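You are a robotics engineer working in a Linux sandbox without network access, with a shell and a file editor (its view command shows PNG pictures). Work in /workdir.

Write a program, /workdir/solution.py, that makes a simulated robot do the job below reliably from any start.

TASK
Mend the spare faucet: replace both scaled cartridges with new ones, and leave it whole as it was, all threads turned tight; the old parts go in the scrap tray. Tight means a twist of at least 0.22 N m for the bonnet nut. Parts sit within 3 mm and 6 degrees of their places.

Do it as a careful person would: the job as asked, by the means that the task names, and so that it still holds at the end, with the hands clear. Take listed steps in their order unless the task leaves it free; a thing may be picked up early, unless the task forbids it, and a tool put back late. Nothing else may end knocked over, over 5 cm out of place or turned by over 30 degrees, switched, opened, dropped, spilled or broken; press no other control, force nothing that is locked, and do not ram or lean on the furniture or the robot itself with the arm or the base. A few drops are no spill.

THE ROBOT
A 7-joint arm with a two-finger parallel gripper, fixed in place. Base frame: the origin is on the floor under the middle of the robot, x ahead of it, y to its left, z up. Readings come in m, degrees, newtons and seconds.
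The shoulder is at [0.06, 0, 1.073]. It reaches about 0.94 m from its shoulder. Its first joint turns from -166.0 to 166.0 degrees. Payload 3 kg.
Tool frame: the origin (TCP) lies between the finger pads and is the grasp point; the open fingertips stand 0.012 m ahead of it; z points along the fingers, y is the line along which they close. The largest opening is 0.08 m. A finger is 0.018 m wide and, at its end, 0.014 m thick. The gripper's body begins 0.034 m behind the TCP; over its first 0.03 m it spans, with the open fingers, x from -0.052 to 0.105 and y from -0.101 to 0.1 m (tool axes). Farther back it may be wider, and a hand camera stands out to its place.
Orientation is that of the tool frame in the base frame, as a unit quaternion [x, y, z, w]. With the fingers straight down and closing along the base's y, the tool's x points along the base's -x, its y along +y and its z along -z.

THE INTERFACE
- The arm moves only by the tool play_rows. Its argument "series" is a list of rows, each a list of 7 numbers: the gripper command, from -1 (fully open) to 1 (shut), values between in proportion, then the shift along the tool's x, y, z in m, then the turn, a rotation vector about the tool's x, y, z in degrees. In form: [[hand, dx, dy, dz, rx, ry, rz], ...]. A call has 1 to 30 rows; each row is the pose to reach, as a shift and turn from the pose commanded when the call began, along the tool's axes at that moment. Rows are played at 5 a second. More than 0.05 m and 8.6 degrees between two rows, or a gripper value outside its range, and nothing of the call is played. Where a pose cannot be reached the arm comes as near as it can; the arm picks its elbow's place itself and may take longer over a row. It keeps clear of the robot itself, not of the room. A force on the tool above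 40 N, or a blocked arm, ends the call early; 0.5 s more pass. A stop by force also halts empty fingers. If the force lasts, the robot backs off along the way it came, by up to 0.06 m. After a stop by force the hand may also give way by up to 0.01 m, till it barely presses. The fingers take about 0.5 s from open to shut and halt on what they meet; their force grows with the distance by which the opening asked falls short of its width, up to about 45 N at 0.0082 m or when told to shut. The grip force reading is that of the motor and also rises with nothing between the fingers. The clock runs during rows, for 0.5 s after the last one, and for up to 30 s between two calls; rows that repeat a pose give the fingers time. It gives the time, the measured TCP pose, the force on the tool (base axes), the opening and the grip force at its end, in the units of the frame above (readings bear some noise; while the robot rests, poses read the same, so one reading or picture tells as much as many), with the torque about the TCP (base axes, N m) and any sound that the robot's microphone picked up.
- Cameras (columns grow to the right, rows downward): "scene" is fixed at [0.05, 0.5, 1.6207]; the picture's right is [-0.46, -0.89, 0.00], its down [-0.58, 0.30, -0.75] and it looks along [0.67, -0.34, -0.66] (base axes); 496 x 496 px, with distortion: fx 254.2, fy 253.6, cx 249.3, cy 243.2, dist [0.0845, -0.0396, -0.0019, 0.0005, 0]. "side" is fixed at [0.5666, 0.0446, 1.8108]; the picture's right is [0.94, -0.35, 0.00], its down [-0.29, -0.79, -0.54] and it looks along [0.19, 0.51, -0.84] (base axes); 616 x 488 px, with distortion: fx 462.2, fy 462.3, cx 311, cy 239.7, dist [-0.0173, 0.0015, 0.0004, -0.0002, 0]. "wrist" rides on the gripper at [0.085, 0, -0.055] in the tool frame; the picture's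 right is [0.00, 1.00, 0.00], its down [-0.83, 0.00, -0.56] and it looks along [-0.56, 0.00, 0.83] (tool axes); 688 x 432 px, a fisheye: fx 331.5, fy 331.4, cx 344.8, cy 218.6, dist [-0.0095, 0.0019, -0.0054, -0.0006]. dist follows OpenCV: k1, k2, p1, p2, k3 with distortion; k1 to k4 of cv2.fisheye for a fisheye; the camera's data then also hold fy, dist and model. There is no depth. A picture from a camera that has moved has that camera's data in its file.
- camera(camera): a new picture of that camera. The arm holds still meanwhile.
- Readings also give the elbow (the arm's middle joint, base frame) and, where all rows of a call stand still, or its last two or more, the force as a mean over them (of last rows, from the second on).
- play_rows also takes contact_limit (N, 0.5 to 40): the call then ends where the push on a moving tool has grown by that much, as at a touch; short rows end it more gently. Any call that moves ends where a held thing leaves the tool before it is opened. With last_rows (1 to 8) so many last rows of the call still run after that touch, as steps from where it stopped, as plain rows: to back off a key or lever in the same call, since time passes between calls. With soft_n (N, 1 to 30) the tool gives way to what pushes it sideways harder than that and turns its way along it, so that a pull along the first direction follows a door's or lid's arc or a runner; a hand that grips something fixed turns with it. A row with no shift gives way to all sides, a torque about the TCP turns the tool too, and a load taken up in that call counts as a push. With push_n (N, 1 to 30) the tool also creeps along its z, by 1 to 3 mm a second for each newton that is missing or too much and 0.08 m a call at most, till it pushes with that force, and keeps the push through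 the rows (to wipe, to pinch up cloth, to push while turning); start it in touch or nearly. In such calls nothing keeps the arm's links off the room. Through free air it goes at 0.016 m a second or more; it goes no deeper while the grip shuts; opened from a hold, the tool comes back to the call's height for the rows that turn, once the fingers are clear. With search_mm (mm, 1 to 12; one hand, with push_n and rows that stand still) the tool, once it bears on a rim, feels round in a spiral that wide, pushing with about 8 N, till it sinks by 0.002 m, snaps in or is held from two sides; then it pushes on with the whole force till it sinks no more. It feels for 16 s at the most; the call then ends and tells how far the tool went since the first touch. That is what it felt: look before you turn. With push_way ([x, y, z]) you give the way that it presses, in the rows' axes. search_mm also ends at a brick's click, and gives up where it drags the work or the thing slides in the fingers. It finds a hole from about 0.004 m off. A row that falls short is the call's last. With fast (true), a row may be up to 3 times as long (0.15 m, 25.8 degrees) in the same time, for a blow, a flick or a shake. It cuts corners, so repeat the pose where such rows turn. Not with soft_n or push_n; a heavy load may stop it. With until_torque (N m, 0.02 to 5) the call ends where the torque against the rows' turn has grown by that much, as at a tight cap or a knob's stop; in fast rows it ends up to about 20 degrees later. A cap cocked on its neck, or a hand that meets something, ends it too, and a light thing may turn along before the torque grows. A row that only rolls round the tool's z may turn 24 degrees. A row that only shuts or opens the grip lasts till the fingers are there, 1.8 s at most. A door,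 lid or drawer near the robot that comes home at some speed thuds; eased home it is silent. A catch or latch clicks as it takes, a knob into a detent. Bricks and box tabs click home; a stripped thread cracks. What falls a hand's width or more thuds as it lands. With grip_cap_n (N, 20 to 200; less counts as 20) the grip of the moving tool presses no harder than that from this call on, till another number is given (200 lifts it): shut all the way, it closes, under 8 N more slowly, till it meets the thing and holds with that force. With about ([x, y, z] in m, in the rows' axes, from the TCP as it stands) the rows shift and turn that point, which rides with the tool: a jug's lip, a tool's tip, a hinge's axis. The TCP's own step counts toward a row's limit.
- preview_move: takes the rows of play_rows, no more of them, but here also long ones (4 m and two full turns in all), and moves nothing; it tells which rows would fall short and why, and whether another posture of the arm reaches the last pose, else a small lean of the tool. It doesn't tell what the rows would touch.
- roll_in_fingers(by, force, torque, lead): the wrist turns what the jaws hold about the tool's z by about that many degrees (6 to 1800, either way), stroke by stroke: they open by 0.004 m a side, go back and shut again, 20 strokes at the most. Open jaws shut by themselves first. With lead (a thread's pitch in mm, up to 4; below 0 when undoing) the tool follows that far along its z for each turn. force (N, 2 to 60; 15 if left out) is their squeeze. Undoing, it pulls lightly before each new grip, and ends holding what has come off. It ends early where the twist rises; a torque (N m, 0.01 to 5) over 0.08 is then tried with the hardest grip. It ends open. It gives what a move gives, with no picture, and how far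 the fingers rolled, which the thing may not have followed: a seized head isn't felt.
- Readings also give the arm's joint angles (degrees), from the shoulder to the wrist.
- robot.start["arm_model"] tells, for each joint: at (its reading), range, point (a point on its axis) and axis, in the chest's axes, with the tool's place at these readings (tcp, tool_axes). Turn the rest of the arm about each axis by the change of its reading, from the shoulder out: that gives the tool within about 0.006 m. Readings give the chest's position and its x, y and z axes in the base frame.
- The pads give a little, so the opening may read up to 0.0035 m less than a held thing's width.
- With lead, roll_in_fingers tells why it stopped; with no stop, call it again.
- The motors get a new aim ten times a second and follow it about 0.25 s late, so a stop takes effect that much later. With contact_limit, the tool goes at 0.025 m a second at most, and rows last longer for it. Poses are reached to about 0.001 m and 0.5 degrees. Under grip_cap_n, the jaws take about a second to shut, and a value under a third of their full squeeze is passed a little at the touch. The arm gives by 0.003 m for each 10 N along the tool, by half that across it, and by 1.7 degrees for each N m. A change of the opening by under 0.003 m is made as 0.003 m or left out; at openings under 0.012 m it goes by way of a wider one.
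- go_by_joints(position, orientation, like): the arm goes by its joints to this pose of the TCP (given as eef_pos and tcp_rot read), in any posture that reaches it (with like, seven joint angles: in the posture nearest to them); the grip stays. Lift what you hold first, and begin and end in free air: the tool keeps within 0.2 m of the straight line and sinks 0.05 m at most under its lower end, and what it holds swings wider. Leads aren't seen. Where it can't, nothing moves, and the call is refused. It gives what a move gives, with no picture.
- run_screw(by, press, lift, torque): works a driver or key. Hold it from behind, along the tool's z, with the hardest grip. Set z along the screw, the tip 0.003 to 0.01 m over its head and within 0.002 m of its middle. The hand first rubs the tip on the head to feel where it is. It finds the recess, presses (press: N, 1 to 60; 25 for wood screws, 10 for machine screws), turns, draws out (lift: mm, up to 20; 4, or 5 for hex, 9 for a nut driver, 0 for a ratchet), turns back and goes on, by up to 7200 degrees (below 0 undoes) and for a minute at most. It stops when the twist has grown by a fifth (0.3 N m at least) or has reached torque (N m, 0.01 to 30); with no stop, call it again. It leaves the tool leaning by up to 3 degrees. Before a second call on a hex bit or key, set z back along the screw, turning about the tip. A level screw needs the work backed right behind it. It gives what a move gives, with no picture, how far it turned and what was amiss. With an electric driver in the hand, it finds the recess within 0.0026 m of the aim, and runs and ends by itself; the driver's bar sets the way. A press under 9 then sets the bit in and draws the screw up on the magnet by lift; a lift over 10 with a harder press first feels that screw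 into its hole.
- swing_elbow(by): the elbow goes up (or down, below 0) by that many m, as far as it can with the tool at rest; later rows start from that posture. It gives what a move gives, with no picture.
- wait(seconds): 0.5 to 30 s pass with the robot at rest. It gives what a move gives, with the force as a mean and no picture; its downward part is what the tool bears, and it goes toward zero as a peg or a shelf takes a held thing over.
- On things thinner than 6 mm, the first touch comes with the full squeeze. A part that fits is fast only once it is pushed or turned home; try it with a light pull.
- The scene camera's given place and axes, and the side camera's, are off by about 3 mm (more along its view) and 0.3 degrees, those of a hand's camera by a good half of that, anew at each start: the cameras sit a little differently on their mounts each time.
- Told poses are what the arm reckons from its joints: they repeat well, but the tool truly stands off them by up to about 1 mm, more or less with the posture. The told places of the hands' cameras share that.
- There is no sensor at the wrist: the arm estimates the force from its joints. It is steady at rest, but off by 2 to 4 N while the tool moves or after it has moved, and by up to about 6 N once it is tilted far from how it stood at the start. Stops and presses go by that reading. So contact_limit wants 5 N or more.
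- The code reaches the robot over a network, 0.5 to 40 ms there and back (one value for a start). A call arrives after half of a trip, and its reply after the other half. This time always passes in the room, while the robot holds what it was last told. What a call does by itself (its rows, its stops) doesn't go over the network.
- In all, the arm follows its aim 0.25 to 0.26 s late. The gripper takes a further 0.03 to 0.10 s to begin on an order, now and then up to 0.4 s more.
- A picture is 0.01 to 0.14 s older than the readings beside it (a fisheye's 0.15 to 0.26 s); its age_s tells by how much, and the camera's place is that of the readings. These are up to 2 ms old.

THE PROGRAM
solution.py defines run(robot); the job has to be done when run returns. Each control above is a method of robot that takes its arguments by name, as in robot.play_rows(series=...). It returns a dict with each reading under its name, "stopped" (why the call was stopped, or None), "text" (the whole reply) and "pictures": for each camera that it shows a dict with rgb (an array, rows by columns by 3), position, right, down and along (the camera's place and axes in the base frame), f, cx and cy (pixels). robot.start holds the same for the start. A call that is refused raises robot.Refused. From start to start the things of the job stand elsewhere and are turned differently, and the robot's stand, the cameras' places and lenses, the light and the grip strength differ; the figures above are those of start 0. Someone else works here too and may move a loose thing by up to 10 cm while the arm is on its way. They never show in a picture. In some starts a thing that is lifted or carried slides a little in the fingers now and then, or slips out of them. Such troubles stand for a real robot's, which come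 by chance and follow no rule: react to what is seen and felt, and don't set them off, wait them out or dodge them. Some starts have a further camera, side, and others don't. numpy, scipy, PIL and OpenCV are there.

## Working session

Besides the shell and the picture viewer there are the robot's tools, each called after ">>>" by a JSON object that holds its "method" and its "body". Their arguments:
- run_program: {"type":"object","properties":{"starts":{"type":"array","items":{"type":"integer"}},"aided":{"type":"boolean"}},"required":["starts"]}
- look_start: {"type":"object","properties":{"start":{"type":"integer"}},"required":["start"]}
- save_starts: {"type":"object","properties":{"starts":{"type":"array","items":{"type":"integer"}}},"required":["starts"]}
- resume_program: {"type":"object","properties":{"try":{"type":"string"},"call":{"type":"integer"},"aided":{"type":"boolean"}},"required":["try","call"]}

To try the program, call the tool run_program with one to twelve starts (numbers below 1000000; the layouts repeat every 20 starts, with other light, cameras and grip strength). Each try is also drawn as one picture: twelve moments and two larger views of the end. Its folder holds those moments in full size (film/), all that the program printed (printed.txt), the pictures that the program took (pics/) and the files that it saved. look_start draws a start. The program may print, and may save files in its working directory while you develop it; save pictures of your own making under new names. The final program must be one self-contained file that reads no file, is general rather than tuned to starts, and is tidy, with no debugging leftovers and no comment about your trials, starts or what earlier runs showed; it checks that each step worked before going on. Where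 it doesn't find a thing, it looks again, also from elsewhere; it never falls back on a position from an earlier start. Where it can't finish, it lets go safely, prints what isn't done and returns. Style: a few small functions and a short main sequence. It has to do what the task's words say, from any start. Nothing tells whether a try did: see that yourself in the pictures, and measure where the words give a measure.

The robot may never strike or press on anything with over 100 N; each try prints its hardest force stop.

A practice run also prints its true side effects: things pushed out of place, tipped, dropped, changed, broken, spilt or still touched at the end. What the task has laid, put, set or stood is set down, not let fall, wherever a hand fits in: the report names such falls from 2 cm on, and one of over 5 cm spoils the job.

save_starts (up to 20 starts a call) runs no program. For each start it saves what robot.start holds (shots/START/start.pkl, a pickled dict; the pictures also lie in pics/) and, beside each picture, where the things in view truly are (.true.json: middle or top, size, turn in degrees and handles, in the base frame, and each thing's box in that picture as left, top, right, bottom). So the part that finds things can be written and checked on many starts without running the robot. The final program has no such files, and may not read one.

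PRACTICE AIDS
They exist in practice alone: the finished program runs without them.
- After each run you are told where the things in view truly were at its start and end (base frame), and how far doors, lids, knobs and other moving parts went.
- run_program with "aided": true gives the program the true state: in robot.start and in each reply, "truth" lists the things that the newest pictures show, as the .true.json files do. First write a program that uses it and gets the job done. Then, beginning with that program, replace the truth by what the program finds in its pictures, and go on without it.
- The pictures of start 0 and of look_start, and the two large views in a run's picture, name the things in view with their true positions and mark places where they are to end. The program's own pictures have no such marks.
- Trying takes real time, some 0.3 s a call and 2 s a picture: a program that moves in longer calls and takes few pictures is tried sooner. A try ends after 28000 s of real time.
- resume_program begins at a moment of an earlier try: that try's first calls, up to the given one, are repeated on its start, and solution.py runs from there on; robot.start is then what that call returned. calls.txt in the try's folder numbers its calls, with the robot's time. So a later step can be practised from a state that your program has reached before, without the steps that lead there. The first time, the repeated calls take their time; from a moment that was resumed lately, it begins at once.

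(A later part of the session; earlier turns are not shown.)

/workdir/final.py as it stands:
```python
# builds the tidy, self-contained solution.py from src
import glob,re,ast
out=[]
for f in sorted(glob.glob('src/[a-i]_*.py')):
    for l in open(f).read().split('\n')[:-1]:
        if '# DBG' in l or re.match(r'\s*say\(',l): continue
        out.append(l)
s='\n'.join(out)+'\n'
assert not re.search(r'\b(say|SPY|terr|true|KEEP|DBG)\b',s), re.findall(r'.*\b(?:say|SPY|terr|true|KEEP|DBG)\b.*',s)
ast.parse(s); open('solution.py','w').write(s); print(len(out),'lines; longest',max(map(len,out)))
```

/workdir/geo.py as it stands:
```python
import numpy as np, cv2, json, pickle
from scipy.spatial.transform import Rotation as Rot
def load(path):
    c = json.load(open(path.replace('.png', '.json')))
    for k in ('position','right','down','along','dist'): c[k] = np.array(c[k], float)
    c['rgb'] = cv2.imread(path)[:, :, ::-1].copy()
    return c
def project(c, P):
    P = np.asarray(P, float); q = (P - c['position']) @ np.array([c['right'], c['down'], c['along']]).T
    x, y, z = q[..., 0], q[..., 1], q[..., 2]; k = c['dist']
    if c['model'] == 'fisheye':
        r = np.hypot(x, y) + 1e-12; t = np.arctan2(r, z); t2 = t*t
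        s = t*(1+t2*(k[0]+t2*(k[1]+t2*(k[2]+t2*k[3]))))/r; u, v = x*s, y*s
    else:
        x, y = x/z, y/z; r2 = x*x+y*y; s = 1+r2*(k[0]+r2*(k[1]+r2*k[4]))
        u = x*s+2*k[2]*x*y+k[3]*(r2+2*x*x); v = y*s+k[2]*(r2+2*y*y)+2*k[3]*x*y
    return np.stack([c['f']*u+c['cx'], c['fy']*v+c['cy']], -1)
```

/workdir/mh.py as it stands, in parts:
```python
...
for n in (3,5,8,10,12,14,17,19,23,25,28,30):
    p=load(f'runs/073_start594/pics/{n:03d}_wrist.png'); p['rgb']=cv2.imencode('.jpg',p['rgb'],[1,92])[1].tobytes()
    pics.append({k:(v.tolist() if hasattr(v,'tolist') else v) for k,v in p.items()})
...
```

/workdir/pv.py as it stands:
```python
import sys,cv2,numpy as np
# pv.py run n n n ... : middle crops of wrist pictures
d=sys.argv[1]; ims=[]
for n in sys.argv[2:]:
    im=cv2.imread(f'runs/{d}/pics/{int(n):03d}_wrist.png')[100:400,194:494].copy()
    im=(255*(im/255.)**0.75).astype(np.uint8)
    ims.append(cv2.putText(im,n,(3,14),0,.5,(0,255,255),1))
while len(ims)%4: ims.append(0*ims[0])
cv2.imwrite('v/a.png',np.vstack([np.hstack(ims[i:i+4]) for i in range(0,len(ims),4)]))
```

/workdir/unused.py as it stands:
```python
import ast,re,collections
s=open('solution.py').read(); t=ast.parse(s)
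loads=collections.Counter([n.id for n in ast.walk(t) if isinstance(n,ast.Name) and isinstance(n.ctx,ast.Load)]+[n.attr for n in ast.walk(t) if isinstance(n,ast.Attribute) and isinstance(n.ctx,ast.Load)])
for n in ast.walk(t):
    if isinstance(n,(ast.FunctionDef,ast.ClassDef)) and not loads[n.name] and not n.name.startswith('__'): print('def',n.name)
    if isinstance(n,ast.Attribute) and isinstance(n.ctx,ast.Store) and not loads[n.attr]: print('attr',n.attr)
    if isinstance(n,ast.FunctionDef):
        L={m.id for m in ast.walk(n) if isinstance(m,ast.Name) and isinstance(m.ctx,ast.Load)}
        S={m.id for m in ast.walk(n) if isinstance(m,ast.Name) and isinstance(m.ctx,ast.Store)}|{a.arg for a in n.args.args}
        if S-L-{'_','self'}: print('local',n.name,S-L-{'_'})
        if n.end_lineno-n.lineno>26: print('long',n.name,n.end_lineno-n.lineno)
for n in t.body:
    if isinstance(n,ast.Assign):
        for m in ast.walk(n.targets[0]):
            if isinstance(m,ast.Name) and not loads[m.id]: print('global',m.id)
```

>>> {"method": "resume_program", "body": {"try": "073_start594", "call": 248}}

```text
start 594: the program ran to its end; ended at 666 s after 102 calls; force stops 1, the hardest at 40 N; side effects: none; picture: runs/076_start594/film.png
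truly, at the start (base frame, m): spare faucet middle [0.565, 0.457, 0.919], turned -73.0 degrees; brass cartridge middle [0.494, 0.672, 0.894], turned -77.0 degrees; trim sleeve middle [0.572, 0.537, 0.928], turned -73.0 degrees; brass cartridge middle [0.679, 0.653, 0.894], turned -16.0 degrees; trim sleeve middle [0.616, 0.394, 0.928], turned -73.0 degrees; hot knob middle [0.572, 0.537, 0.968], turned -73.0 degrees; cold knob middle [0.616, 0.394, 0.968], turned -73.0 degrees; scrap tray top [0.565, 0.233, 0.864], turned -94.0 degrees; scrap tray middle [0.565, 0.233, 0.872], turned -94.0 degrees; salt crock middle [0.768, 0.235, 0.898], turned -90.0 degrees
truly, at the end (base frame, m): spare faucet middle [0.565, 0.458, 0.919], turned -73.0 degrees; brass cartridge middle [0.494, 0.672, 0.894], turned -77.0 degrees; trim sleeve middle [0.57, 0.539, 0.928], turned -72.0 degrees; brass cartridge middle [0.571, 0.538, 0.94], turned -15.0 degrees; trim sleeve middle [0.615, 0.395, 0.928], turned -73.0 degrees; hot knob middle [0.571, 0.538, 0.968], turned -66.0 degrees; cold knob middle [0.615, 0.395, 0.968], turned -73.0 degrees; scaled cartridge middle [0.571, 0.236, 0.898], turned -71.0 degrees; scrap tray top [0.565, 0.233, 0.864], turned -94.0 degrees; cartridge holder middle [0.605, 0.645, 0.871], turned -90.0 degrees; vitamin tablet middle [0.726, 0.574, 0.867], turned -90.0 degrees; vitamin tablet middle [0.726, 0.602, 0.867], turned -90.0 degrees; vitamin tablet middle [0.726, 0.63, 0.867], turned -90.0 degrees; tablet dish middle [0.74, 0.6, 0.868], turned -90.0 degrees; calcium tablet middle [0.754, 0.574, 0.867], turned -90.0 degrees; calcium tablet middle [0.754, 0.602, 0.867], turned -90.0 degrees
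truly, parts that move: tablet press lever turns from 0 (shut) to 95 (open) degrees: 95 at the start, 95 to 95 on the way, 95 at the end; makeup mirror head turns from 0 (shut) to 35 (open) degrees: -0 at the start, -0 to -0 on the way, -0 at the end; saturday morning lid turns from 0 (shut) to 110 (open) degrees: -0 at the start, -0 to -0 on the way, -0 at the end; friday morning lid turns from 0 (shut) to 110 (open) degrees: -0 at the start, -0 to -0 on the way, -0 at the end; top right bench drawer slides from 0 (shut) to 359 (open) mm: 0 at the start, 0 to 0 on the way, 0 at the end; mirror dimmer turns from 0 (shut) to 120 (open) degrees: 0 at the start, 0 to 0 on the way, 0 at the end
done
cpu 50
```

```bash
cd /workdir && python3 mh.py split
```

```text
(no output)
```

>>> {"method": "resume_program", "body": {"try": "073_start594", "call": 248}}

```text
start 594: the program ran to its end; ended at 683 s after 100 calls; force stops 0; side effects: none; picture: runs/077_start594/film.png
truly, at the start (base frame, m): spare faucet middle [0.565, 0.457, 0.919], turned -73.0 degrees; brass cartridge middle [0.494, 0.672, 0.894], turned -77.0 degrees; trim sleeve middle [0.572, 0.537, 0.928], turned -73.0 degrees; brass cartridge middle [0.679, 0.653, 0.894], turned -16.0 degrees; trim sleeve middle [0.616, 0.394, 0.928], turned -73.0 degrees; hot knob middle [0.572, 0.537, 0.968], turned -73.0 degrees; cold knob middle [0.616, 0.394, 0.968], turned -73.0 degrees; scrap tray top [0.565, 0.233, 0.864], turned -94.0 degrees; scrap tray middle [0.565, 0.233, 0.872], turned -94.0 degrees; salt crock middle [0.768, 0.235, 0.898], turned -90.0 degrees
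truly, at the end (base frame, m): spare faucet middle [0.565, 0.458, 0.919], turned -73.0 degrees; brass cartridge middle [0.494, 0.672, 0.894], turned -77.0 degrees; trim sleeve middle [0.57, 0.539, 0.928], turned -72.0 degrees; trim sleeve middle [0.615, 0.395, 0.928], turned -73.0 degrees; bonnet nut middle [0.571, 0.538, 0.931], turned -12.0 degrees; hot knob middle [0.571, 0.538, 0.968], turned -65.0 degrees; cold knob middle [0.615, 0.395, 0.968], turned -73.0 degrees; scaled cartridge middle [0.571, 0.236, 0.898], turned -71.0 degrees; scrap tray top [0.565, 0.233, 0.864], turned -94.0 degrees; cartridge holder middle [0.605, 0.645, 0.871], turned -90.0 degrees; vitamin tablet middle [0.726, 0.574, 0.867], turned -90.0 degrees; vitamin tablet middle [0.726, 0.602, 0.867], turned -90.0 degrees; vitamin tablet middle [0.726, 0.63, 0.867], turned -90.0 degrees; tablet dish middle [0.74, 0.6, 0.868], turned -90.0 degrees; calcium tablet middle [0.754, 0.574, 0.867], turned -90.0 degrees; calcium tablet middle [0.754, 0.602, 0.867], turned -90.0 degrees
truly, parts that move: top right bench drawer slides from 0 (shut) to 359 (open) mm: 0 at the start, 0 to 0 on the way, 0 at the end; tablet press lever turns from 0 (shut) to 95 (open) degrees: 95 at the start, 95 to 95 on the way, 95 at the end; makeup mirror head turns from 0 (shut) to 35 (open) degrees: -0 at the start, -0 to -0 on the way, -0 at the end; saturday morning lid turns from 0 (shut) to 110 (open) degrees: -0 at the start, -0 to -0 on the way, -0 at the end; friday morning lid turns from 0 (shut) to 110 (open) degrees: -0 at the start, -0 to -0 on the way, -0 at the end
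done
cpu 152
```

```bash
cd /workdir && cp v/solution_072.py solution.py; grep -B4 -A3 "passed its limit" runs/076_start594/log.txt | cut -c1-230; echo; grep '^   #' runs/077_start594/log.txt | grep -v -E 'nominal|hang|gap' | cut -c1-150 | head -24; echo; grep camera runs/073_start601/calls.txt | awk '{printf "%s:%d ", $1,$2}'; echo; ls runs/073_start601/pics | grep wrist.png | sed 's/_wrist.png//' | tr '\n' ' '; echo; ls runs/073_start602/pics | grep wrist.png | sed 's/_wrist.png//' | tr '\n' ' '
```

```text
80 [631.8] grasp hot knob n=20  p=[0.4658, 0.5124, 0.9204] yaw=-27.8 lean=0.1 F=[0.9, -0.4, 0.2] Mz=0.16 w=0.0567 gf=0.0 q4=102.5 q7=84.8 
   #81 [632] see hot knob [0.466, 0.5124, 0.86, -27.7653, 0.0] moved [0.0625, 0.0] match 0.7909 
82 [632.9] grasp hot knob n=2 {'contact_limit': 12} p=[0.466, 0.5122, 0.9128] yaw=-27.7 lean=-0.0 F=[1.0, -0.7, -0.3] Mz=0.18 w=0.0567 gf=0.0 q4=103.2 q7=84.8 
83 [636.2] grasp hot knob n=14 {'contact_limit': 8} p=[0.4662, 0.5127, 0.8831] yaw=-27.7 lean=-0.1 F=[1.4, -0.3, 1.5] Mz=0.1 w=0.0567 gf=0.0 q4=102.9 q7=85.4 
84 [637.0] grasp hot knob n=1  p=[0.4661, 0.5126, 0.8834] yaw=-27.7 lean=-0.1 F=[1.6, 0.0, 0.1] Mz=-0.01 w=0.0435 gf=35.1 q4=102.9 q7=85.4 stopped in row 1: the force on the tool passed its limit at 40 N (the readings are from aft
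85 [638.2] lift hot knob n=2 {'contact_limit': 35} p=[0.4661, 0.5125, 0.8952] yaw=-27.7 lean=0.1 F=[2.2, 0.6, -1.2] Mz=-0.11 w=0.0435 gf=35.2 q4=103.3 q7=85.1 
86 [639.4] lift hot knob n=3  p=[0.4658, 0.5124, 0.9155] yaw=-27.7 lean=-0.1 F=[-0.2, 0.2, -1.5] Mz=-0.06 w=0.0435 gf=34.8 q4=102.4 q7=84.8 
   #87 [639] nominal [0.0239, -0.0, 7.4986] -0.0822 

   #0 [463] spare [0.4933, 0.6718, 0.86, 0.0, 0.0] 0.4525
   #0 [463] spare [0.6793, 0.6532, 0.86, 0.0, 0.0] 0.4009
   #1 [477] spot hot knob and sleeve [0.495, 0.3475, 0.86, 51.9514, 0.0] room 5 tilt 0
   #10 [493] see hot knob and sleeve [0.4891, 0.3529, 0.86, 52.3105, 0.0] moved [-5.875, 5.375] match 0.4451 
   #35 [524] found hot knob [0.4896, 0.3543, 0.904, 52.3105, 0.0, 0.8435] [0.4988, 0.3388, 0.8769, 108.0, 40.0, 0.4293] [0.4925, 0.3545, 0.8758, 0.0, 
   #35 [524] found sleeve [0.4981, 0.3547, 0.86, 52.3105, 0.0, 0.4498] [0.65, 0.6302, 0.857, 50.25, 40.0, 0.1707] [0.5699, 0.5377, 0.902, 0.0, 0.0, 0.
   #35 [524] grip hot knob [0.4896, 0.3543, 0.928, 52.3105, 0.0] 4 part [0.4896, 0.3543, 0.904, 52.3105, 0.0]
   #38 [559] see hot knob [0.4893, 0.3533, 0.904, 52.3105, 0.0] moved [-0.3125, -1.0] match 0.648 
   #45 [568] spot hot knob [0.4725, 0.6175, 0.86, 22.1047, -0.103] room 3 tilt 0
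   #54 [597] see hot knob [0.4733, 0.6187, 0.86, 21.9008, 0.0] moved [0.8125, 1.1875] match 0.822 
   #54 [597] grip sleeve [0.4981, 0.3547, 0.902, 52.3105, 0.0] 4 part [0.4981, 0.3547, 0.86, 52.3105, 0.0]
   #58 [604] see sleeve [0.4991, 0.3541, 0.86, 52.3105, 0.0] moved [0.9375, -0.625] match 0.797 
   #67 [626] see bonnet nut [0.5707, 0.5382, 0.918, 0.0, 0.0] moved [-0.4375, 1.0] match 0.7228 
   #73 [638] grip hot knob [0.4733, 0.6187, 0.884, 101.9008, -15.0] 5 part [0.4733, 0.6187, 0.86, 21.9008, 0.0]
   #77 [645] see hot knob [0.4727, 0.6186, 0.86, 21.9008, 0.0] moved [-0.5625, -0.0625] match 0.4581 
   #86 [659] see sleeve [0.5682, 0.5399, 0.9062, 56.7172, 0.0] moved [-2.5, 1.625] match 0.5481 
   #99 [680] top hot knob 0.0009

3:4 5:5 7:6 9:8 11:9 13:10 15:11 17:13 20:18 22:21 24:24 26:26 35:54 41:64 44:73 50:81 53:86 92:165 95:173 101:180 105:189 117:211 120:221 122:225 127:232 131:243 138:252 140:255 160:290 167:298 170:304 185:326 187:327 189:329 191:330 193:332 195:334 197:336 199:339 201:341 203:344 205:348 207:350 210:368 244:439 247:454 253:461 256:464 263:472 265:478 316:575 326:599 332:605 335:611 337:612 339:614 341:615 343:617 345:619 347:621 349:624 351:626 353:629 355:633 357:635 361:671 368:680 371:694 382:721 388:729 390:738 403:759 410:770 413:777 419:785 422:789 460:869 463:876 469:883 473:891 486:913 488:918 490:921 496:928 500:936 507:945 510:955 531:990 538:998 540:1002 587:1099 594:1109 596:1114 
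000 003 006 008 010 012 015 017 019 023 026 028 031 042 049 053 060 064 113 117 123 128 142 146 148 153 158 166 168 190 198 201 217 219 222 224 226 228 230 232 234 236 239 241 245 282 285 292 295 302 304 359 370 376 379 381 383 385 387 389 391 393 395 398 400 402 407 414 417 429 435 438 451 458 462 468 471 511 514 520 524 538 540 542 548 552 559 562 584 591 593 642 649 651 
000 003 006 008 010 012 015 017 019 023 026 028 031 042 051 055 061 065 114 118 124 129 141 145 147 154 159 165 167 192 200 203 268 274 277 296 303 306 312 315 355 359 365 368 382 384 386 392 396 403 406 409 414 417 419 421 423 426 428 430 432 434 436 438 440 444 451 453 475 480 482 484 486 488 490 492 494 496 499 501 503 508 516 518 524 528 535 537 582 589 591 
```

```bash
cd /workdir && python3 pv.py 073_start601 201 245 370 376 && cp v/a.png v/b.png && python3 pv.py 073_start602 444 453 537 591 && python3 -c "
import cv2,numpy as np
cv2.imwrite('v/a.png',np.vstack([cv2.imread('v/b.png'),cv2.imread('v/a.png')]))"
```

```text
(no output)
```

View /workdir/v/a.png

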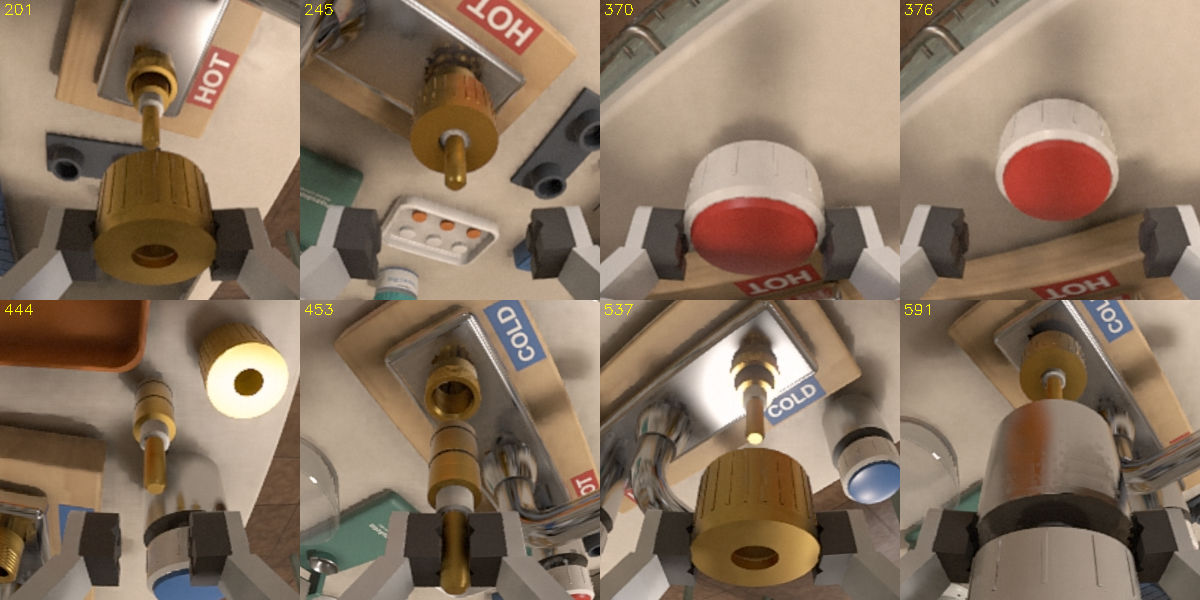

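```bash
cd /workdir && cp -r src src_078 && python3 final.py && python3 unused.py; awk 'length>120' solution.py | head; grep -n -E 'say\(|SPY|DBG|open\(|pickle|truth' solution.py | head; diff v/solution_072.py solution.py; cp solution.py v/solution_078.py
```

```text
1713 lines; longest 120
def run
long route 29
global NO_ROOM
global AMPLE
956c956,957
<         found += [fit(self.look_of(part), views, part.pose, 0.004)] * (not self.fitted(part))
---
>         if not self.fitted(part):
>             found.append(fit(self.look_of(part), views, part.pose, 0.02 if shape in KNOBS else 0.004))
973c974
<     def stack(self, place):
---
>     def stack(self, place, play=0.006):
975c976
<         return [part for part in self.parts if np.linalg.norm((part.foot - place)[:2]) < 0.006]
---
>         return [part for part in self.parts if np.linalg.norm((part.foot - place)[:2]) < play]
1059c1060
<         on_top = [other for other in self.stack(part.foot) if other.foot[2] > part.foot[2] + 0.03]
---
>         on_top = [other for other in self.stack(part.foot, 0.022) if other.foot[2] > part.foot[2] + 0.03]
1565a1567,1570
>         if self.carrying and self.hold.shape in TRIMS:
>             self.hold.opening = 0.08    # the knob may overhang its sleeve, where a rising finger would tip it
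>             if arm.width < KNOB.width * MM + 0.0012:
>                 self.keep_knob()
1633,1634d1637
<         if self.carrying and self.hold.shape in TRIMS and arm.width < KNOB.width * MM + 0.0012:
<             self.keep_knob()
```

>>> {"method": "run_program", "body": {"starts": [614,621,604,605,606,607,609,610,611,612,616,617]}}

```text
start 614: the program ran to its end; ended at 923 s after 515 calls; force stops 0; side effects: none; picture: runs/078_start614/film.png
truly, at the start (base frame, m): spare faucet middle [0.565, 0.457, 0.919], turned -73.0 degrees; brass cartridge middle [0.494, 0.672, 0.894], turned -77.0 degrees; trim sleeve middle [0.572, 0.537, 0.928], turned -73.0 degrees; brass cartridge middle [0.679, 0.653, 0.894], turned -16.0 degrees; trim sleeve middle [0.616, 0.394, 0.928], turned -73.0 degrees; hot knob middle [0.572, 0.537, 0.968], turned -73.0 degrees; cold knob middle [0.616, 0.394, 0.968], turned -73.0 degrees; scrap tray top [0.565, 0.233, 0.864], turned -94.0 degrees
truly, at the end (base frame, m): spare faucet middle [0.564, 0.457, 0.919], turned -73.0 degrees; brass cartridge middle [0.615, 0.395, 0.94], turned -80.0 degrees; trim sleeve middle [0.571, 0.538, 0.928], turned -74.0 degrees; brass cartridge middle [0.571, 0.538, 0.94], turned -23.0 degrees; trim sleeve middle [0.616, 0.395, 0.928], turned -71.0 degrees; hot knob middle [0.57, 0.537, 0.968], turned -73.0 degrees; cold knob middle [0.615, 0.394, 0.968], turned -72.0 degrees; scaled cartridge middle [0.57, 0.227, 0.898], turned -71.0 degrees; scaled cartridge middle [0.525, 0.25, 0.898], turned -60.0 degrees; scrap tray top [0.565, 0.233, 0.864], turned -94.0 degrees; glass blending bowl middle [0.762, 0.372, 0.885], turned -90.0 degrees; scrap tray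 middle [0.565, 0.233, 0.872], turned -94.0 degrees; salt crock middle [0.768, 0.235, 0.898], turned -90.0 degrees; tablet press middle [0.8, 0.48, 0.886], turned -90.0 degrees; vitamin tablet middle [0.726, 0.574, 0.867], turned -90.0 degrees; tablet press lever middle [0.893, 0.48, 1.017], turned to 95.0 degrees (shut 0.0, open 95.0)
truly, parts that move: tablet press lever turns from 0 (shut) to 95 (open) degrees: 95 at the start, 95 to 95 on the way, 95 at the end; makeup mirror head turns from 0 (shut) to 35 (open) degrees: -0 at the start, -0 to -0 on the way, -0 at the end; saturday morning lid turns from 0 (shut) to 110 (open) degrees: -0 at the start, -0 to -0 on the way, -0 at the end; friday morning lid turns from 0 (shut) to 110 (open) degrees: -0 at the start, -0 to -0 on the way, -0 at the end; top right bench drawer slides from 0 (shut) to 359 (open) mm: 0 at the start, 0 to 0 on the way, 0 at the end; thursday morning lid turns from 0 (shut) to 110 (open) degrees: -0 at the start, -0 to -0 on the way, -0 at the end; wednesday morning lid turns from 0 (shut) to 110 (open) degrees: -0 at the start, -0 to -0 on the way, -0 at the end
Both cartridges are replaced.

start 621: the program ran to its end; ended at 832 s after 449 calls; force stops 0; side effects: none; picture: runs/078_start621/film.png
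truly, at the start (base frame, m): spare faucet middle [0.539, 0.362, 0.919], turned -99.0 degrees; brass cartridge middle [0.587, 0.596, 0.894], turned -35.0 degrees; trim sleeve middle [0.58, 0.432, 0.928], turned -99.0 degrees; brass cartridge middle [0.461, 0.533, 0.894], turned 79.0 degrees; trim sleeve middle [0.557, 0.283, 0.928], turned -99.0 degrees; hot knob middle [0.58, 0.432, 0.968], turned -99.0 degrees; cold knob middle [0.557, 0.283, 0.968], turned -99.0 degrees; scrap tray top [0.52, 0.154, 0.864], turned -88.0 degrees; scrap tray middle [0.52, 0.154, 0.872], turned -88.0 degrees; cartridge holder middle [0.605, 0.545, 0.871], turned -90.0 degrees
truly, at the end (base frame, m): spare faucet middle [0.539, 0.363, 0.919], turned -99.0 degrees; brass cartridge middle [0.558, 0.284, 0.94], turned -36.0 degrees; trim sleeve middle [0.58, 0.431, 0.928], turned -96.0 degrees; brass cartridge middle [0.58, 0.432, 0.94], turned 80.0 degrees; trim sleeve middle [0.558, 0.284, 0.928], turned -96.0 degrees; hot knob middle [0.58, 0.433, 0.968], turned -96.0 degrees; cold knob middle [0.557, 0.284, 0.968], turned -99.0 degrees; scaled cartridge middle [0.526, 0.153, 0.898], turned -99.0 degrees; scaled cartridge middle [0.488, 0.13, 0.898], turned -116.0 degrees; scrap tray top [0.52, 0.154, 0.864], turned -88.0 degrees; scrap tray middle [0.52, 0.154, 0.872], turned -88.0 degrees; glass blending bowl middle [0.762, 0.272, 0.885], turned -90.0 degrees; salt crock middle [0.768, 0.135, 0.898], turned -90.0 degrees; vitamin tablet middle [0.726, 0.474, 0.867], turned -90.0 degrees; tablet press middle [0.8, 0.38, 0.886], turned -90.0 degrees; cartridge holder middle [0.605, 0.545, 0.871], turned -90.0 degrees
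truly, parts that move: tablet press lever turns from 0 (shut) to 95 (open) degrees: 95 at the start, 95 to 95 on the way, 95 at the end; saturday morning lid turns from 0 (shut) to 110 (open) degrees: -0 at the start, -0 to -0 on the way, -0 at the end; friday morning lid turns from 0 (shut) to 110 (open) degrees: -0 at the start, -0 to -0 on the way, -0 at the end; thursday morning lid turns from 0 (shut) to 110 (open) degrees: -0 at the start, -0 to -0 on the way, -0 at the end; top right bench drawer slides from 0 (shut) to 359 (open) mm: 0 at the start, 0 to 0 on the way, 0 at the end; wednesday morning lid turns from 0 (shut) to 110 (open) degrees: -0 at the start, -0 to -0 on the way, -0 at the end; tuesday morning lid turns from 0 (shut) to 110 (open) degrees: -0 at the start, -0 to -0 on the way, -0 at the end
Both cartridges are replaced.

start 604: the program ran to its end; ended at 889 s after 498 calls; force stops 1, the hardest at 40 N; side effects: none; picture: runs/078_start604/film.png
truly, at the start (base frame, m): spare faucet middle [0.448, 0.453, 0.919], turned -86.0 degrees; brass cartridge middle [0.596, 0.582, 0.894], turned 54.0 degrees; trim sleeve middle [0.472, 0.53, 0.928], turned -86.0 degrees; brass cartridge middle [0.591, 0.5, 0.894], turned -52.0 degrees; trim sleeve middle [0.483, 0.381, 0.928], turned -86.0 degrees; hot knob middle [0.472, 0.53, 0.968], turned -86.0 degrees; cold knob middle [0.483, 0.381, 0.968], turned -86.0 degrees; scrap tray top [0.528, 0.233, 0.864], turned -85.0 degrees; scrap tray middle [0.528, 0.233, 0.872], turned -85.0 degrees; salt crock middle [0.718, 0.235, 0.898], turned -90.0 degrees
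truly, at the end (base frame, m): spare faucet middle [0.448, 0.453, 0.919], turned -86.0 degrees; brass cartridge middle [0.484, 0.38, 0.94], turned 53.0 degrees; trim sleeve middle [0.472, 0.531, 0.928], turned -86.0 degrees; brass cartridge middle [0.472, 0.53, 0.94], turned -53.0 degrees; trim sleeve middle [0.484, 0.38, 0.928], turned -47.0 degrees; hot knob middle [0.472, 0.53, 0.968], turned -85.0 degrees; cold knob middle [0.483, 0.38, 0.968], turned -50.0 degrees; scaled cartridge middle [0.533, 0.228, 0.898], turned -84.0 degrees; scaled cartridge middle [0.569, 0.251, 0.898], turned -88.0 degrees; scrap tray top [0.528, 0.233, 0.864], turned -85.0 degrees; scrap tray middle [0.528, 0.233, 0.872], turned -85.0 degrees; glass blending bowl middle [0.712, 0.372, 0.885], turned -90.0 degrees; salt crock middle [0.718, 0.235, 0.898], turned -90.0 degrees; vitamin tablet middle [0.676, 0.574, 0.867], turned -90.0 degrees; cartridge holder middle [0.555, 0.645, 0.871], turned -90.0 degrees; tablet press middle [0.75, 0.48, 0.886], turned -90.0 degrees
truly, parts that move: top right bench drawer slides from 0 (shut) to 359 (open) mm: 0 at the start, 0 to 0 on the way, 0 at the end; saturday morning lid turns from 0 (shut) to 110 (open) degrees: -0 at the start, -0 to -0 on the way, -0 at the end; friday morning lid turns from 0 (shut) to 110 (open) degrees: -0 at the start, -0 to -0 on the way, -0 at the end
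Trouble with the bonnet nut: the hand was held up on its way.
Both cartridges are replaced.

start 605: the program ran to its end; ended at 1222 s after 647 calls; force stops 0; side effects: none; picture: runs/078_start605/film.png
truly, at the start (base frame, m): spare faucet middle [0.489, 0.4, 0.919], turned -93.0 degrees; brass cartridge middle [0.455, 0.56, 0.894], turned -65.0 degrees; trim sleeve middle [0.522, 0.474, 0.928], turned -93.0 degrees; brass cartridge middle [0.445, 0.624, 0.894], turned 36.0 degrees; trim sleeve middle [0.515, 0.324, 0.928], turned -93.0 degrees; hot knob middle [0.522, 0.474, 0.968], turned -93.0 degrees; cold knob middle [0.515, 0.324, 0.968], turned -93.0 degrees; scrap tray top [0.477, 0.185, 0.864], turned -102.0 degrees
truly, at the end (base frame, m): spare faucet middle [0.489, 0.4, 0.919], turned -93.0 degrees; brass cartridge middle [0.523, 0.474, 0.94], turned -68.0 degrees; trim sleeve middle [0.523, 0.473, 0.928], turned -92.0 degrees; brass cartridge middle [0.516, 0.324, 0.94], turned 38.0 degrees; trim sleeve middle [0.515, 0.324, 0.928], turned -89.0 degrees; hot knob middle [0.522, 0.474, 0.968], turned -80.0 degrees; cold knob middle [0.515, 0.324, 0.968], turned -88.0 degrees; scaled cartridge middle [0.48, 0.182, 0.898], turned -93.0 degrees; scaled cartridge middle [0.524, 0.189, 0.898], turned -125.0 degrees; scrap tray top [0.477, 0.185, 0.864], turned -102.0 degrees; scrap tray middle [0.477, 0.185, 0.872], turned -102.0 degrees; glass blending bowl middle [0.712, 0.322, 0.885], turned -90.0 degrees; salt crock middle [0.718, 0.185, 0.898], turned -90.0 degrees; vitamin tablet middle [0.676, 0.524, 0.867], turned -90.0 degrees; tablet press middle [0.75, 0.43, 0.886], turned -90.0 degrees; calcium tablet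 middle [0.704, 0.524, 0.867], turned -90.0 degrees
truly, parts that move: tablet press lever turns from 0 (shut) to 95 (open) degrees: 95 at the start, 95 to 95 on the way, 95 at the end; saturday morning lid turns from 0 (shut) to 110 (open) degrees: -0 at the start, -0 to -0 on the way, -0 at the end; friday morning lid turns from 0 (shut) to 110 (open) degrees: -0 at the start, -0 to -0 on the way, -0 at the end; top right bench drawer slides from 0 (shut) to 359 (open) mm: 0 at the start, 0 to 0 on the way, 0 at the end; thursday morning lid turns from 0 (shut) to 110 (open) degrees: -0 at the start, -0 to -0 on the way, -0 at the end; wednesday morning lid turns from 0 (shut) to 110 (open) degrees: -0 at the start, -0 to -0 on the way, -0 at the end
Trouble with the hot knob and sleeve: the hot knob and sleeve does not go on.
Trouble with the sleeve: the part slipped out of the fingers.
Trouble with the sleeve: the part slipped out of the fingers.
Trouble with the cold knob and sleeve: the part has shifted in the fingers.
Both cartridges are replaced.

start 606: the program ran to its end; ended at 817 s after 444 calls; force stops 0; side effects: none; picture: runs/078_start606/film.png
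truly, at the start (base frame, m): spare faucet middle [0.535, 0.47, 0.919], turned -80.0 degrees; brass cartridge middle [0.667, 0.36, 0.894], turned 94.0 degrees; trim sleeve middle [0.551, 0.549, 0.928], turned -80.0 degrees; brass cartridge middle [0.607, 0.659, 0.9], turned -95.0 degrees; trim sleeve middle [0.576, 0.401, 0.928], turned -80.0 degrees; hot knob middle [0.551, 0.549, 0.968], turned -80.0 degrees; cold knob middle [0.576, 0.401, 0.968], turned -80.0 degrees; scrap tray top [0.555, 0.244, 0.864], turned -93.0 degrees; scrap tray middle [0.555, 0.244, 0.872], turned -93.0 degrees; cartridge holder middle [0.579, 0.662, 0.871], turned -95.0 degrees
truly, at the end (base frame, m): spare faucet middle [0.534, 0.47, 0.919], turned -81.0 degrees; brass cartridge middle [0.576, 0.401, 0.94], turned 94.0 degrees; trim sleeve middle [0.551, 0.549, 0.928], turned -81.0 degrees; brass cartridge middle [0.551, 0.548, 0.94], turned -51.0 degrees; trim sleeve middle [0.577, 0.402, 0.928], turned -80.0 degrees; hot knob middle [0.551, 0.549, 0.968], turned -81.0 degrees; cold knob middle [0.576, 0.401, 0.968], turned -80.0 degrees; scaled cartridge middle [0.562, 0.243, 0.898], turned -79.0 degrees; scaled cartridge middle [0.518, 0.25, 0.898], turned -82.0 degrees; scrap tray top [0.555, 0.244, 0.864], turned -93.0 degrees; scrap tray middle [0.555, 0.244, 0.872], turned -93.0 degrees; glass blending bowl middle [0.762, 0.372, 0.885], turned -90.0 degrees; vitamin tablet middle [0.726, 0.574, 0.867], turned -90.0 degrees; salt crock middle [0.768, 0.235, 0.898], turned -90.0 degrees; tablet press middle [0.8, 0.48, 0.886], turned -90.0 degrees; calcium tablet middle [0.754, 0.574, 0.867], turned -90.0 degrees
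truly, parts that move: tablet press lever turns from 0 (shut) to 95 (open) degrees: 95 at the start, 95 to 95 on the way, 95 at the end; saturday morning lid turns from 0 (shut) to 110 (open) degrees: -0 at the start, -0 to -0 on the way, -0 at the end; friday morning lid turns from 0 (shut) to 110 (open) degrees: -0 at the start, -0 to -0 on the way, -0 at the end; top right bench drawer slides from 0 (shut) to 359 (open) mm: 0 at the start, 0 to 0 on the way, 0 at the end; thursday morning lid turns from 0 (shut) to 110 (open) degrees: -0 at the start, -0 to -0 on the way, -0 at the end; wednesday morning lid turns from 0 (shut) to 110 (open) degrees: -0 at the start, -0 to -0 on the way, -0 at the end
Both cartridges are replaced.

start 607: the program ran to its end; ended at 834 s after 460 calls; force stops 0; side effects: none; picture: runs/078_start607/film.png
truly, at the start (base frame, m): spare faucet middle [0.557, 0.305, 0.919], turned -96.0 degrees; brass cartridge middle [0.502, 0.469, 0.894], turned 90.0 degrees; trim sleeve middle [0.594, 0.377, 0.928], turned -96.0 degrees; brass cartridge middle [0.705, 0.179, 0.894], turned -73.0 degrees; trim sleeve middle [0.579, 0.227, 0.928], turned -96.0 degrees; hot knob middle [0.594, 0.377, 0.968], turned -96.0 degrees; cold knob middle [0.579, 0.227, 0.968], turned -96.0 degrees; scrap tray top [0.626, 0.087, 0.864], turned -86.0 degrees
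truly, at the end (base frame, m): spare faucet middle [0.558, 0.305, 0.919], turned -96.0 degrees; brass cartridge middle [0.595, 0.377, 0.94], turned 88.0 degrees; trim sleeve middle [0.593, 0.376, 0.928], turned -90.0 degrees; brass cartridge middle [0.58, 0.227, 0.94], turned -74.0 degrees; trim sleeve middle [0.58, 0.227, 0.928], turned -96.0 degrees; hot knob middle [0.595, 0.377, 0.968], turned -96.0 degrees; cold knob middle [0.579, 0.227, 0.968], turned -96.0 degrees; scaled cartridge middle [0.63, 0.085, 0.898], turned -94.0 degrees; scaled cartridge middle [0.675, 0.106, 0.898], turned -103.0 degrees; scrap tray top [0.626, 0.087, 0.864], turned -86.0 degrees; scrap tray middle [0.626, 0.087, 0.872], turned -86.0 degrees; glass blending bowl middle [0.812, 0.222, 0.885], turned -90.0 degrees; salt crock middle [0.818, 0.085, 0.898], turned -90.0 degrees; vitamin tablet middle [0.776, 0.424, 0.867], turned -90.0 degrees; cartridge holder middle [0.655, 0.495, 0.871], turned -90.0 degrees; tablet press middle [0.85, 0.33, 0.886], turned -90.0 degrees
truly, parts that move: saturday morning lid turns from 0 (shut) to 110 (open) degrees: -0 at the start, -0 to -0 on the way, -0 at the end; friday morning lid turns from 0 (shut) to 110 (open) degrees: -0 at the start, -0 to -0 on the way, -0 at the end; thursday morning lid turns from 0 (shut) to 110 (open) degrees: -0 at the start, -0 to -0 on the way, -0 at the end; top right bench drawer slides from 0 (shut) to 359 (open) mm: 0 at the start, 0 to 0 on the way, 0 at the end
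Both cartridges are replaced.

start 609: the program ran to its end; ended at 827 s after 453 calls; force stops 0; side effects: none; picture: runs/078_start609/film.png
truly, at the start (base frame, m): spare faucet middle [0.518, 0.367, 0.919], turned -86.0 degrees; brass cartridge middle [0.546, 0.557, 0.9], turned -66.0 degrees; trim sleeve middle [0.543, 0.443, 0.928], turned -86.0 degrees; brass cartridge middle [0.441, 0.585, 0.894], turned 159.0 degrees; trim sleeve middle [0.553, 0.294, 0.928], turned -86.0 degrees; hot knob middle [0.543, 0.443, 0.968], turned -86.0 degrees; cold knob middle [0.553, 0.294, 0.968], turned -86.0 degrees; scrap tray top [0.51, 0.157, 0.864], turned -82.0 degrees; scrap tray middle [0.51, 0.157, 0.872], turned -82.0 degrees; glass blending bowl middle [0.712, 0.272, 0.885], turned -90.0 degrees; salt crock middle [0.718, 0.135, 0.898], turned -90.0 degrees
truly, at the end (base frame, m): spare faucet middle [0.517, 0.367, 0.919], turned -87.0 degrees; brass cartridge middle [0.542, 0.444, 0.94], turned -69.0 degrees; trim sleeve middle [0.543, 0.445, 0.928], turned -88.0 degrees; brass cartridge middle [0.552, 0.294, 0.94], turned 159.0 degrees; trim sleeve middle [0.552, 0.295, 0.928], turned -85.0 degrees; hot knob middle [0.542, 0.443, 0.968], turned -82.0 degrees; cold knob middle [0.552, 0.294, 0.968], turned -86.0 degrees; scaled cartridge middle [0.518, 0.153, 0.898], turned -107.0 degrees; scaled cartridge middle [0.473, 0.167, 0.898], turned -88.0 degrees; scrap tray top [0.51, 0.157, 0.864], turned -82.0 degrees; scrap tray middle [0.51, 0.157, 0.872], turned -82.0 degrees; glass blending bowl middle [0.712, 0.272, 0.885], turned -90.0 degrees; salt crock middle [0.718, 0.135, 0.898], turned -90.0 degrees; vitamin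 tablet middle [0.676, 0.474, 0.867], turned -90.0 degrees; tablet press middle [0.75, 0.38, 0.886], turned -90.0 degrees; tablet press lever middle [0.843, 0.38, 1.017], turned to 95.0 degrees (shut 0.0, open 95.0)
truly, parts that move: tablet press lever turns from 0 (shut) to 95 (open) degrees: 95 at the start, 95 to 95 on the way, 95 at the end; saturday morning lid turns from 0 (shut) to 110 (open) degrees: -0 at the start, -0 to -0 on the way, -0 at the end; friday morning lid turns from 0 (shut) to 110 (open) degrees: -0 at the start, -0 to -0 on the way, -0 at the end; thursday morning lid turns from 0 (shut) to 110 (open) degrees: -0 at the start, -0 to -0 on the way, -0 at the end; top right bench drawer slides from 0 (shut) to 359 (open) mm: 0 at the start, 0 to 0 on the way, 0 at the end; wednesday morning lid turns from 0 (shut) to 110 (open) degrees: -0 at the start, -0 to -0 on the way, -0 at the end
Both cartridges are replaced.

start 610: the program ran to its end; ended at 890 s after 486 calls; force stops 0; side effects: none; picture: runs/078_start610/film.png
truly, at the start (base frame, m): spare faucet middle [0.563, 0.466, 0.919], turned -93.0 degrees; brass cartridge middle [0.705, 0.362, 0.894], turned -147.0 degrees; trim sleeve middle [0.597, 0.539, 0.928], turned -93.0 degrees; brass cartridge middle [0.683, 0.527, 0.894], turned -95.0 degrees; trim sleeve middle [0.589, 0.389, 0.928], turned -93.0 degrees; hot knob middle [0.598, 0.539, 0.968], turned -93.0 degrees; cold knob middle [0.589, 0.389, 0.968], turned -93.0 degrees; scrap tray top [0.651, 0.235, 0.864], turned -97.0 degrees
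truly, at the end (base frame, m): spare faucet middle [0.564, 0.466, 0.919], turned -93.0 degrees; brass cartridge middle [0.589, 0.39, 0.94], turned -147.0 degrees; trim sleeve middle [0.597, 0.541, 0.928], turned -91.0 degrees; brass cartridge middle [0.598, 0.54, 0.94], turned -100.0 degrees; trim sleeve middle [0.59, 0.39, 0.928], turned -90.0 degrees; hot knob middle [0.598, 0.539, 0.968], turned -93.0 degrees; cold knob middle [0.589, 0.389, 0.968], turned -92.0 degrees; scaled cartridge middle [0.66, 0.235, 0.898], turned -91.0 degrees; scaled cartridge middle [0.615, 0.22, 0.898], turned -110.0 degrees; scrap tray top [0.651, 0.235, 0.864], turned -97.0 degrees; scrap tray middle [0.651, 0.235, 0.872], turned -97.0 degrees; glass blending bowl middle [0.812, 0.372, 0.885], turned -90.0 degrees; salt crock middle [0.818, 0.235, 0.898], turned -90.0 degrees; cartridge holder middle [0.655, 0.645, 0.871], turned -90.0 degrees; tablet press middle [0.85, 0.48, 0.886], turned -90.0 degrees; calcium tablet middle [0.804, 0.574, 0.867], turned -90.0 degrees
truly, parts that move: top right bench drawer slides from 0 (shut) to 359 (open) mm: 0 at the start, 0 to 0 on the way, 0 at the end; saturday morning lid turns from 0 (shut) to 110 (open) degrees: -0 at the start, -0 to -0 on the way, -0 at the end; friday morning lid turns from 0 (shut) to 110 (open) degrees: -0 at the start, -0 to -0 on the way, -0 at the end; tablet press lever turns from 0 (shut) to 95 (open) degrees: 95 at the start, 95 to 95 on the way, 95 at the end; thursday morning lid turns from 0 (shut) to 110 (open) degrees: -0 at the start, -0 to -0 on the way, -0 at the end
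Trouble with the bonnet nut: the bonnet nut is not where it should be.
Both cartridges are replaced.

start 611: the program ran to its end; ended at 904 s after 501 calls; force stops 0; side effects: none; picture: runs/078_start611/film.png
truly, at the start (base frame, m): spare faucet middle [0.593, 0.445, 0.919], turned -94.0 degrees; brass cartridge middle [0.53, 0.648, 0.894], turned -114.0 degrees; trim sleeve middle [0.628, 0.518, 0.928], turned -94.0 degrees; brass cartridge middle [0.694, 0.66, 0.9], turned -111.0 degrees; trim sleeve middle [0.618, 0.368, 0.928], turned -94.0 degrees; hot knob middle [0.628, 0.518, 0.968], turned -94.0 degrees; cold knob middle [0.618, 0.368, 0.968], turned -94.0 degrees; scrap tray top [0.574, 0.223, 0.864], turned -89.0 degrees
truly, at the end (base frame, m): spare faucet middle [0.593, 0.445, 0.919], turned -94.0 degrees; brass cartridge middle [0.618, 0.368, 0.94], turned -115.0 degrees; trim sleeve middle [0.627, 0.518, 0.928], turned -93.0 degrees; brass cartridge middle [0.628, 0.517, 0.94], turned -117.0 degrees; trim sleeve middle [0.618, 0.368, 0.928], turned -97.0 degrees; hot knob middle [0.627, 0.518, 0.968], turned -94.0 degrees; cold knob middle [0.618, 0.368, 0.968], turned -93.0 degrees; scaled cartridge middle [0.578, 0.22, 0.898], turned -94.0 degrees; scaled cartridge middle [0.54, 0.197, 0.898], turned -117.0 degrees; scrap tray top [0.574, 0.223, 0.864], turned -89.0 degrees; scrap tray middle [0.574, 0.223, 0.872], turned -89.0 degrees; glass blending bowl middle [0.812, 0.372, 0.885], turned -90.0 degrees; salt crock middle [0.818, 0.235, 0.898], turned -90.0 degrees; vitamin tablet middle [0.776, 0.574, 0.867], turned -90.0 degrees; tablet press middle [0.85, 0.48, 0.886], turned -90.0 degrees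; calcium tablet middle [0.804, 0.574, 0.867], turned -90.0 degrees
truly, parts that move: tablet press lever turns from 0 (shut) to 95 (open) degrees: 95 at the start, 95 to 95 on the way, 95 at the end; saturday morning lid turns from 0 (shut) to 110 (open) degrees: -0 at the start, -0 to -0 on the way, -0 at the end; top right bench drawer slides from 0 (shut) to 359 (open) mm: 0 at the start, 0 to 0 on the way, 0 at the end; friday morning lid turns from 0 (shut) to 110 (open) degrees: -0 at the start, -0 to -0 on the way, -0 at the end; thursday morning lid turns from 0 (shut) to 110 (open) degrees: -0 at the start, -0 to -0 on the way, -0 at the end
Both cartridges are replaced.

start 612: the program ran to its end; ended at 824 s after 460 calls; force stops 0; side effects: none; picture: runs/078_start612/film.png
truly, at the start (base frame, m): spare faucet middle [0.433, 0.504, 0.919], turned -84.0 degrees; brass cartridge middle [0.498, 0.692, 0.9], turned -96.0 degrees; trim sleeve middle [0.454, 0.582, 0.928], turned -84.0 degrees; brass cartridge middle [0.57, 0.381, 0.894], turned -172.0 degrees; trim sleeve middle [0.471, 0.433, 0.928], turned -84.0 degrees; hot knob middle [0.454, 0.582, 0.968], turned -84.0 degrees; cold knob middle [0.471, 0.433, 0.968], turned -84.0 degrees; scrap tray top [0.436, 0.29, 0.864], turned -98.0 degrees; scrap tray middle [0.436, 0.29, 0.872], turned -98.0 degrees
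truly, at the end (base frame, m): spare faucet middle [0.433, 0.504, 0.919], turned -83.0 degrees; brass cartridge middle [0.454, 0.582, 0.94], turned -92.0 degrees; trim sleeve middle [0.453, 0.582, 0.928], turned -81.0 degrees; brass cartridge middle [0.471, 0.433, 0.94], turned -176.0 degrees; trim sleeve middle [0.472, 0.433, 0.928], turned -83.0 degrees; hot knob middle [0.453, 0.581, 0.968], turned -80.0 degrees; cold knob middle [0.471, 0.432, 0.968], turned -83.0 degrees; scaled cartridge middle [0.443, 0.288, 0.898], turned -68.0 degrees; scaled cartridge middle [0.399, 0.272, 0.898], turned -87.0 degrees; scrap tray top [0.436, 0.29, 0.864], turned -98.0 degrees; scrap tray middle [0.436, 0.29, 0.872], turned -98.0 degrees; glass blending bowl middle [0.662, 0.422, 0.885], turned -90.0 degrees; salt crock middle [0.668, 0.285, 0.898], turned -90.0 degrees; tablet press middle [0.702, 0.531, 0.886], turned -90.0 degrees; cartridge holder middle [0.526, 0.689, 0.871], turned -96.0 degrees; calcium tablet middle [0.654, 0.624, 0.867], turned -90.0 degrees
truly, parts that move: saturday morning lid turns from 0 (shut) to 110 (open) degrees: -0 at the start, -0 to -0 on the way, -0 at the end; friday morning lid turns from 0 (shut) to 110 (open) degrees: -0 at the start, -0 to -0 on the way, -0 at the end; tablet press lever turns from 0 (shut) to 95 (open) degrees: 95 at the start, 95 to 95 on the way, 95 at the end; top right bench drawer slides from 0 (shut) to 359 (open) mm: 0 at the start, 0 to 0 on the way, 0 at the end
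Both cartridges are replaced.

start 616: the program ran to its end; ended at 858 s after 454 calls; force stops 0; side effects: none; picture: runs/078_start616/film.png
truly, at the start (base frame, m): spare faucet middle [0.568, 0.462, 0.919], turned -102.0 degrees; brass cartridge middle [0.596, 0.647, 0.9], turned -78.0 degrees; trim sleeve middle [0.613, 0.529, 0.928], turned -102.0 degrees; brass cartridge middle [0.469, 0.678, 0.894], turned -6.0 degrees; trim sleeve middle [0.582, 0.382, 0.928], turned -102.0 degrees; hot knob middle [0.613, 0.529, 0.968], turned -102.0 degrees; cold knob middle [0.582, 0.382, 0.968], turned -102.0 degrees; scrap tray top [0.566, 0.238, 0.864], turned -90.0 degrees; scrap tray middle [0.566, 0.238, 0.872], turned -90.0 degrees
truly, at the end (base frame, m): spare faucet middle [0.568, 0.461, 0.919], turned -102.0 degrees; brass cartridge middle [0.612, 0.528, 0.94], turned -47.0 degrees; trim sleeve middle [0.613, 0.529, 0.928], turned -102.0 degrees; brass cartridge middle [0.582, 0.382, 0.94], turned -7.0 degrees; trim sleeve middle [0.582, 0.381, 0.928], turned -101.0 degrees; hot knob middle [0.612, 0.529, 0.968], turned -102.0 degrees; cold knob middle [0.582, 0.382, 0.968], turned -101.0 degrees; scaled cartridge middle [0.569, 0.235, 0.898], turned -101.0 degrees; scaled cartridge middle [0.615, 0.25, 0.898], turned -108.0 degrees; scrap tray top [0.566, 0.238, 0.864], turned -90.0 degrees; scrap tray middle [0.566, 0.238, 0.872], turned -90.0 degrees; glass blending bowl middle [0.762, 0.372, 0.885], turned -90.0 degrees; salt crock middle [0.768, 0.235, 0.898], turned -90.0 degrees; vitamin tablet middle [0.726, 0.574, 0.867], turned -90.0 degrees; tablet press middle [0.8, 0.48, 0.886], turned -90.0 degrees;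 tablet press lever middle [0.893, 0.48, 1.017], turned to 95.0 degrees (shut 0.0, open 95.0)
truly, parts that move: tablet press lever turns from 0 (shut) to 95 (open) degrees: 95 at the start, 95 to 95 on the way, 95 at the end; saturday morning lid turns from 0 (shut) to 110 (open) degrees: -0 at the start, -0 to -0 on the way, -0 at the end; friday morning lid turns from 0 (shut) to 110 (open) degrees: -0 at the start, -0 to -0 on the way, -0 at the end; top right bench drawer slides from 0 (shut) to 359 (open) mm: 0 at the start, 0 to 0 on the way, 0 at the end; thursday morning lid turns from 0 (shut) to 110 (open) degrees: -0 at the start, -0 to -0 on the way, -0 at the end; wednesday morning lid turns from 0 (shut) to 110 (open) degrees: -0 at the start, -0 to -0 on the way, -0 at the end
Both cartridges are replaced.

start 617: the program ran to its end; ended at 929 s after 508 calls; force stops 0; side effects: none; picture: runs/078_start617/film.png
truly, at the start (base frame, m): spare faucet middle [0.523, 0.46, 0.919], turned -92.0 degrees; brass cartridge middle [0.526, 0.644, 0.9], turned -105.0 degrees; trim sleeve middle [0.555, 0.534, 0.928], turned -92.0 degrees; brass cartridge middle [0.654, 0.339, 0.894], turned 147.0 degrees; trim sleeve middle [0.551, 0.384, 0.928], turned -92.0 degrees; hot knob middle [0.555, 0.534, 0.968], turned -92.0 degrees; cold knob middle [0.551, 0.384, 0.968], turned -92.0 degrees; scrap tray top [0.608, 0.229, 0.864], turned -86.0 degrees
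truly, at the end (base frame, m): spare faucet middle [0.522, 0.459, 0.919], turned -92.0 degrees; brass cartridge middle [0.554, 0.533, 0.94], turned -160.0 degrees; trim sleeve middle [0.554, 0.534, 0.928], turned -91.0 degrees; brass cartridge middle [0.55, 0.383, 0.94], turned 147.0 degrees; trim sleeve middle [0.55, 0.384, 0.928], turned -88.0 degrees; hot knob middle [0.554, 0.533, 0.968], turned -90.0 degrees; cold knob middle [0.55, 0.383, 0.968], turned -89.0 degrees; scaled cartridge middle [0.616, 0.228, 0.898], turned -89.0 degrees; scaled cartridge middle [0.578, 0.206, 0.898], turned -111.0 degrees; scrap tray top [0.608, 0.229, 0.864], turned -86.0 degrees; scrap tray middle [0.608, 0.229, 0.872], turned -86.0 degrees; glass blending bowl middle [0.762, 0.372, 0.885], turned -90.0 degrees; salt crock middle [0.768, 0.235, 0.898], turned -90.0 degrees; cartridge holder middle [0.554, 0.637, 0.871], turned -105.0 degrees; tablet press middle [0.8, 0.48, 0.886], turned -90.0 degrees; tablet dish middle [0.74, 0.6, 0.868], turned -90.0 degrees
truly, parts that move: saturday morning lid turns from 0 (shut) to 110 (open) degrees: -0 at the start, -0 to -0 on the way, -0 at the end; top right bench drawer slides from 0 (shut) to 359 (open) mm: 0 at the start, 0 to 0 on the way, 0 at the end; friday morning lid turns from 0 (shut) to 110 (open) degrees: -0 at the start, -0 to -0 on the way, -0 at the end; tablet press lever turns from 0 (shut) to 95 (open) degrees: 95 at the start, 95 to 95 on the way, 95 at the end; thursday morning lid turns from 0 (shut) to 110 (open) degrees: -0 at the start, -0 to -0 on the way, -0 at the end
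Trouble with the bonnet nut: the bonnet nut is not where it should be.
Both cartridges are replaced.
```

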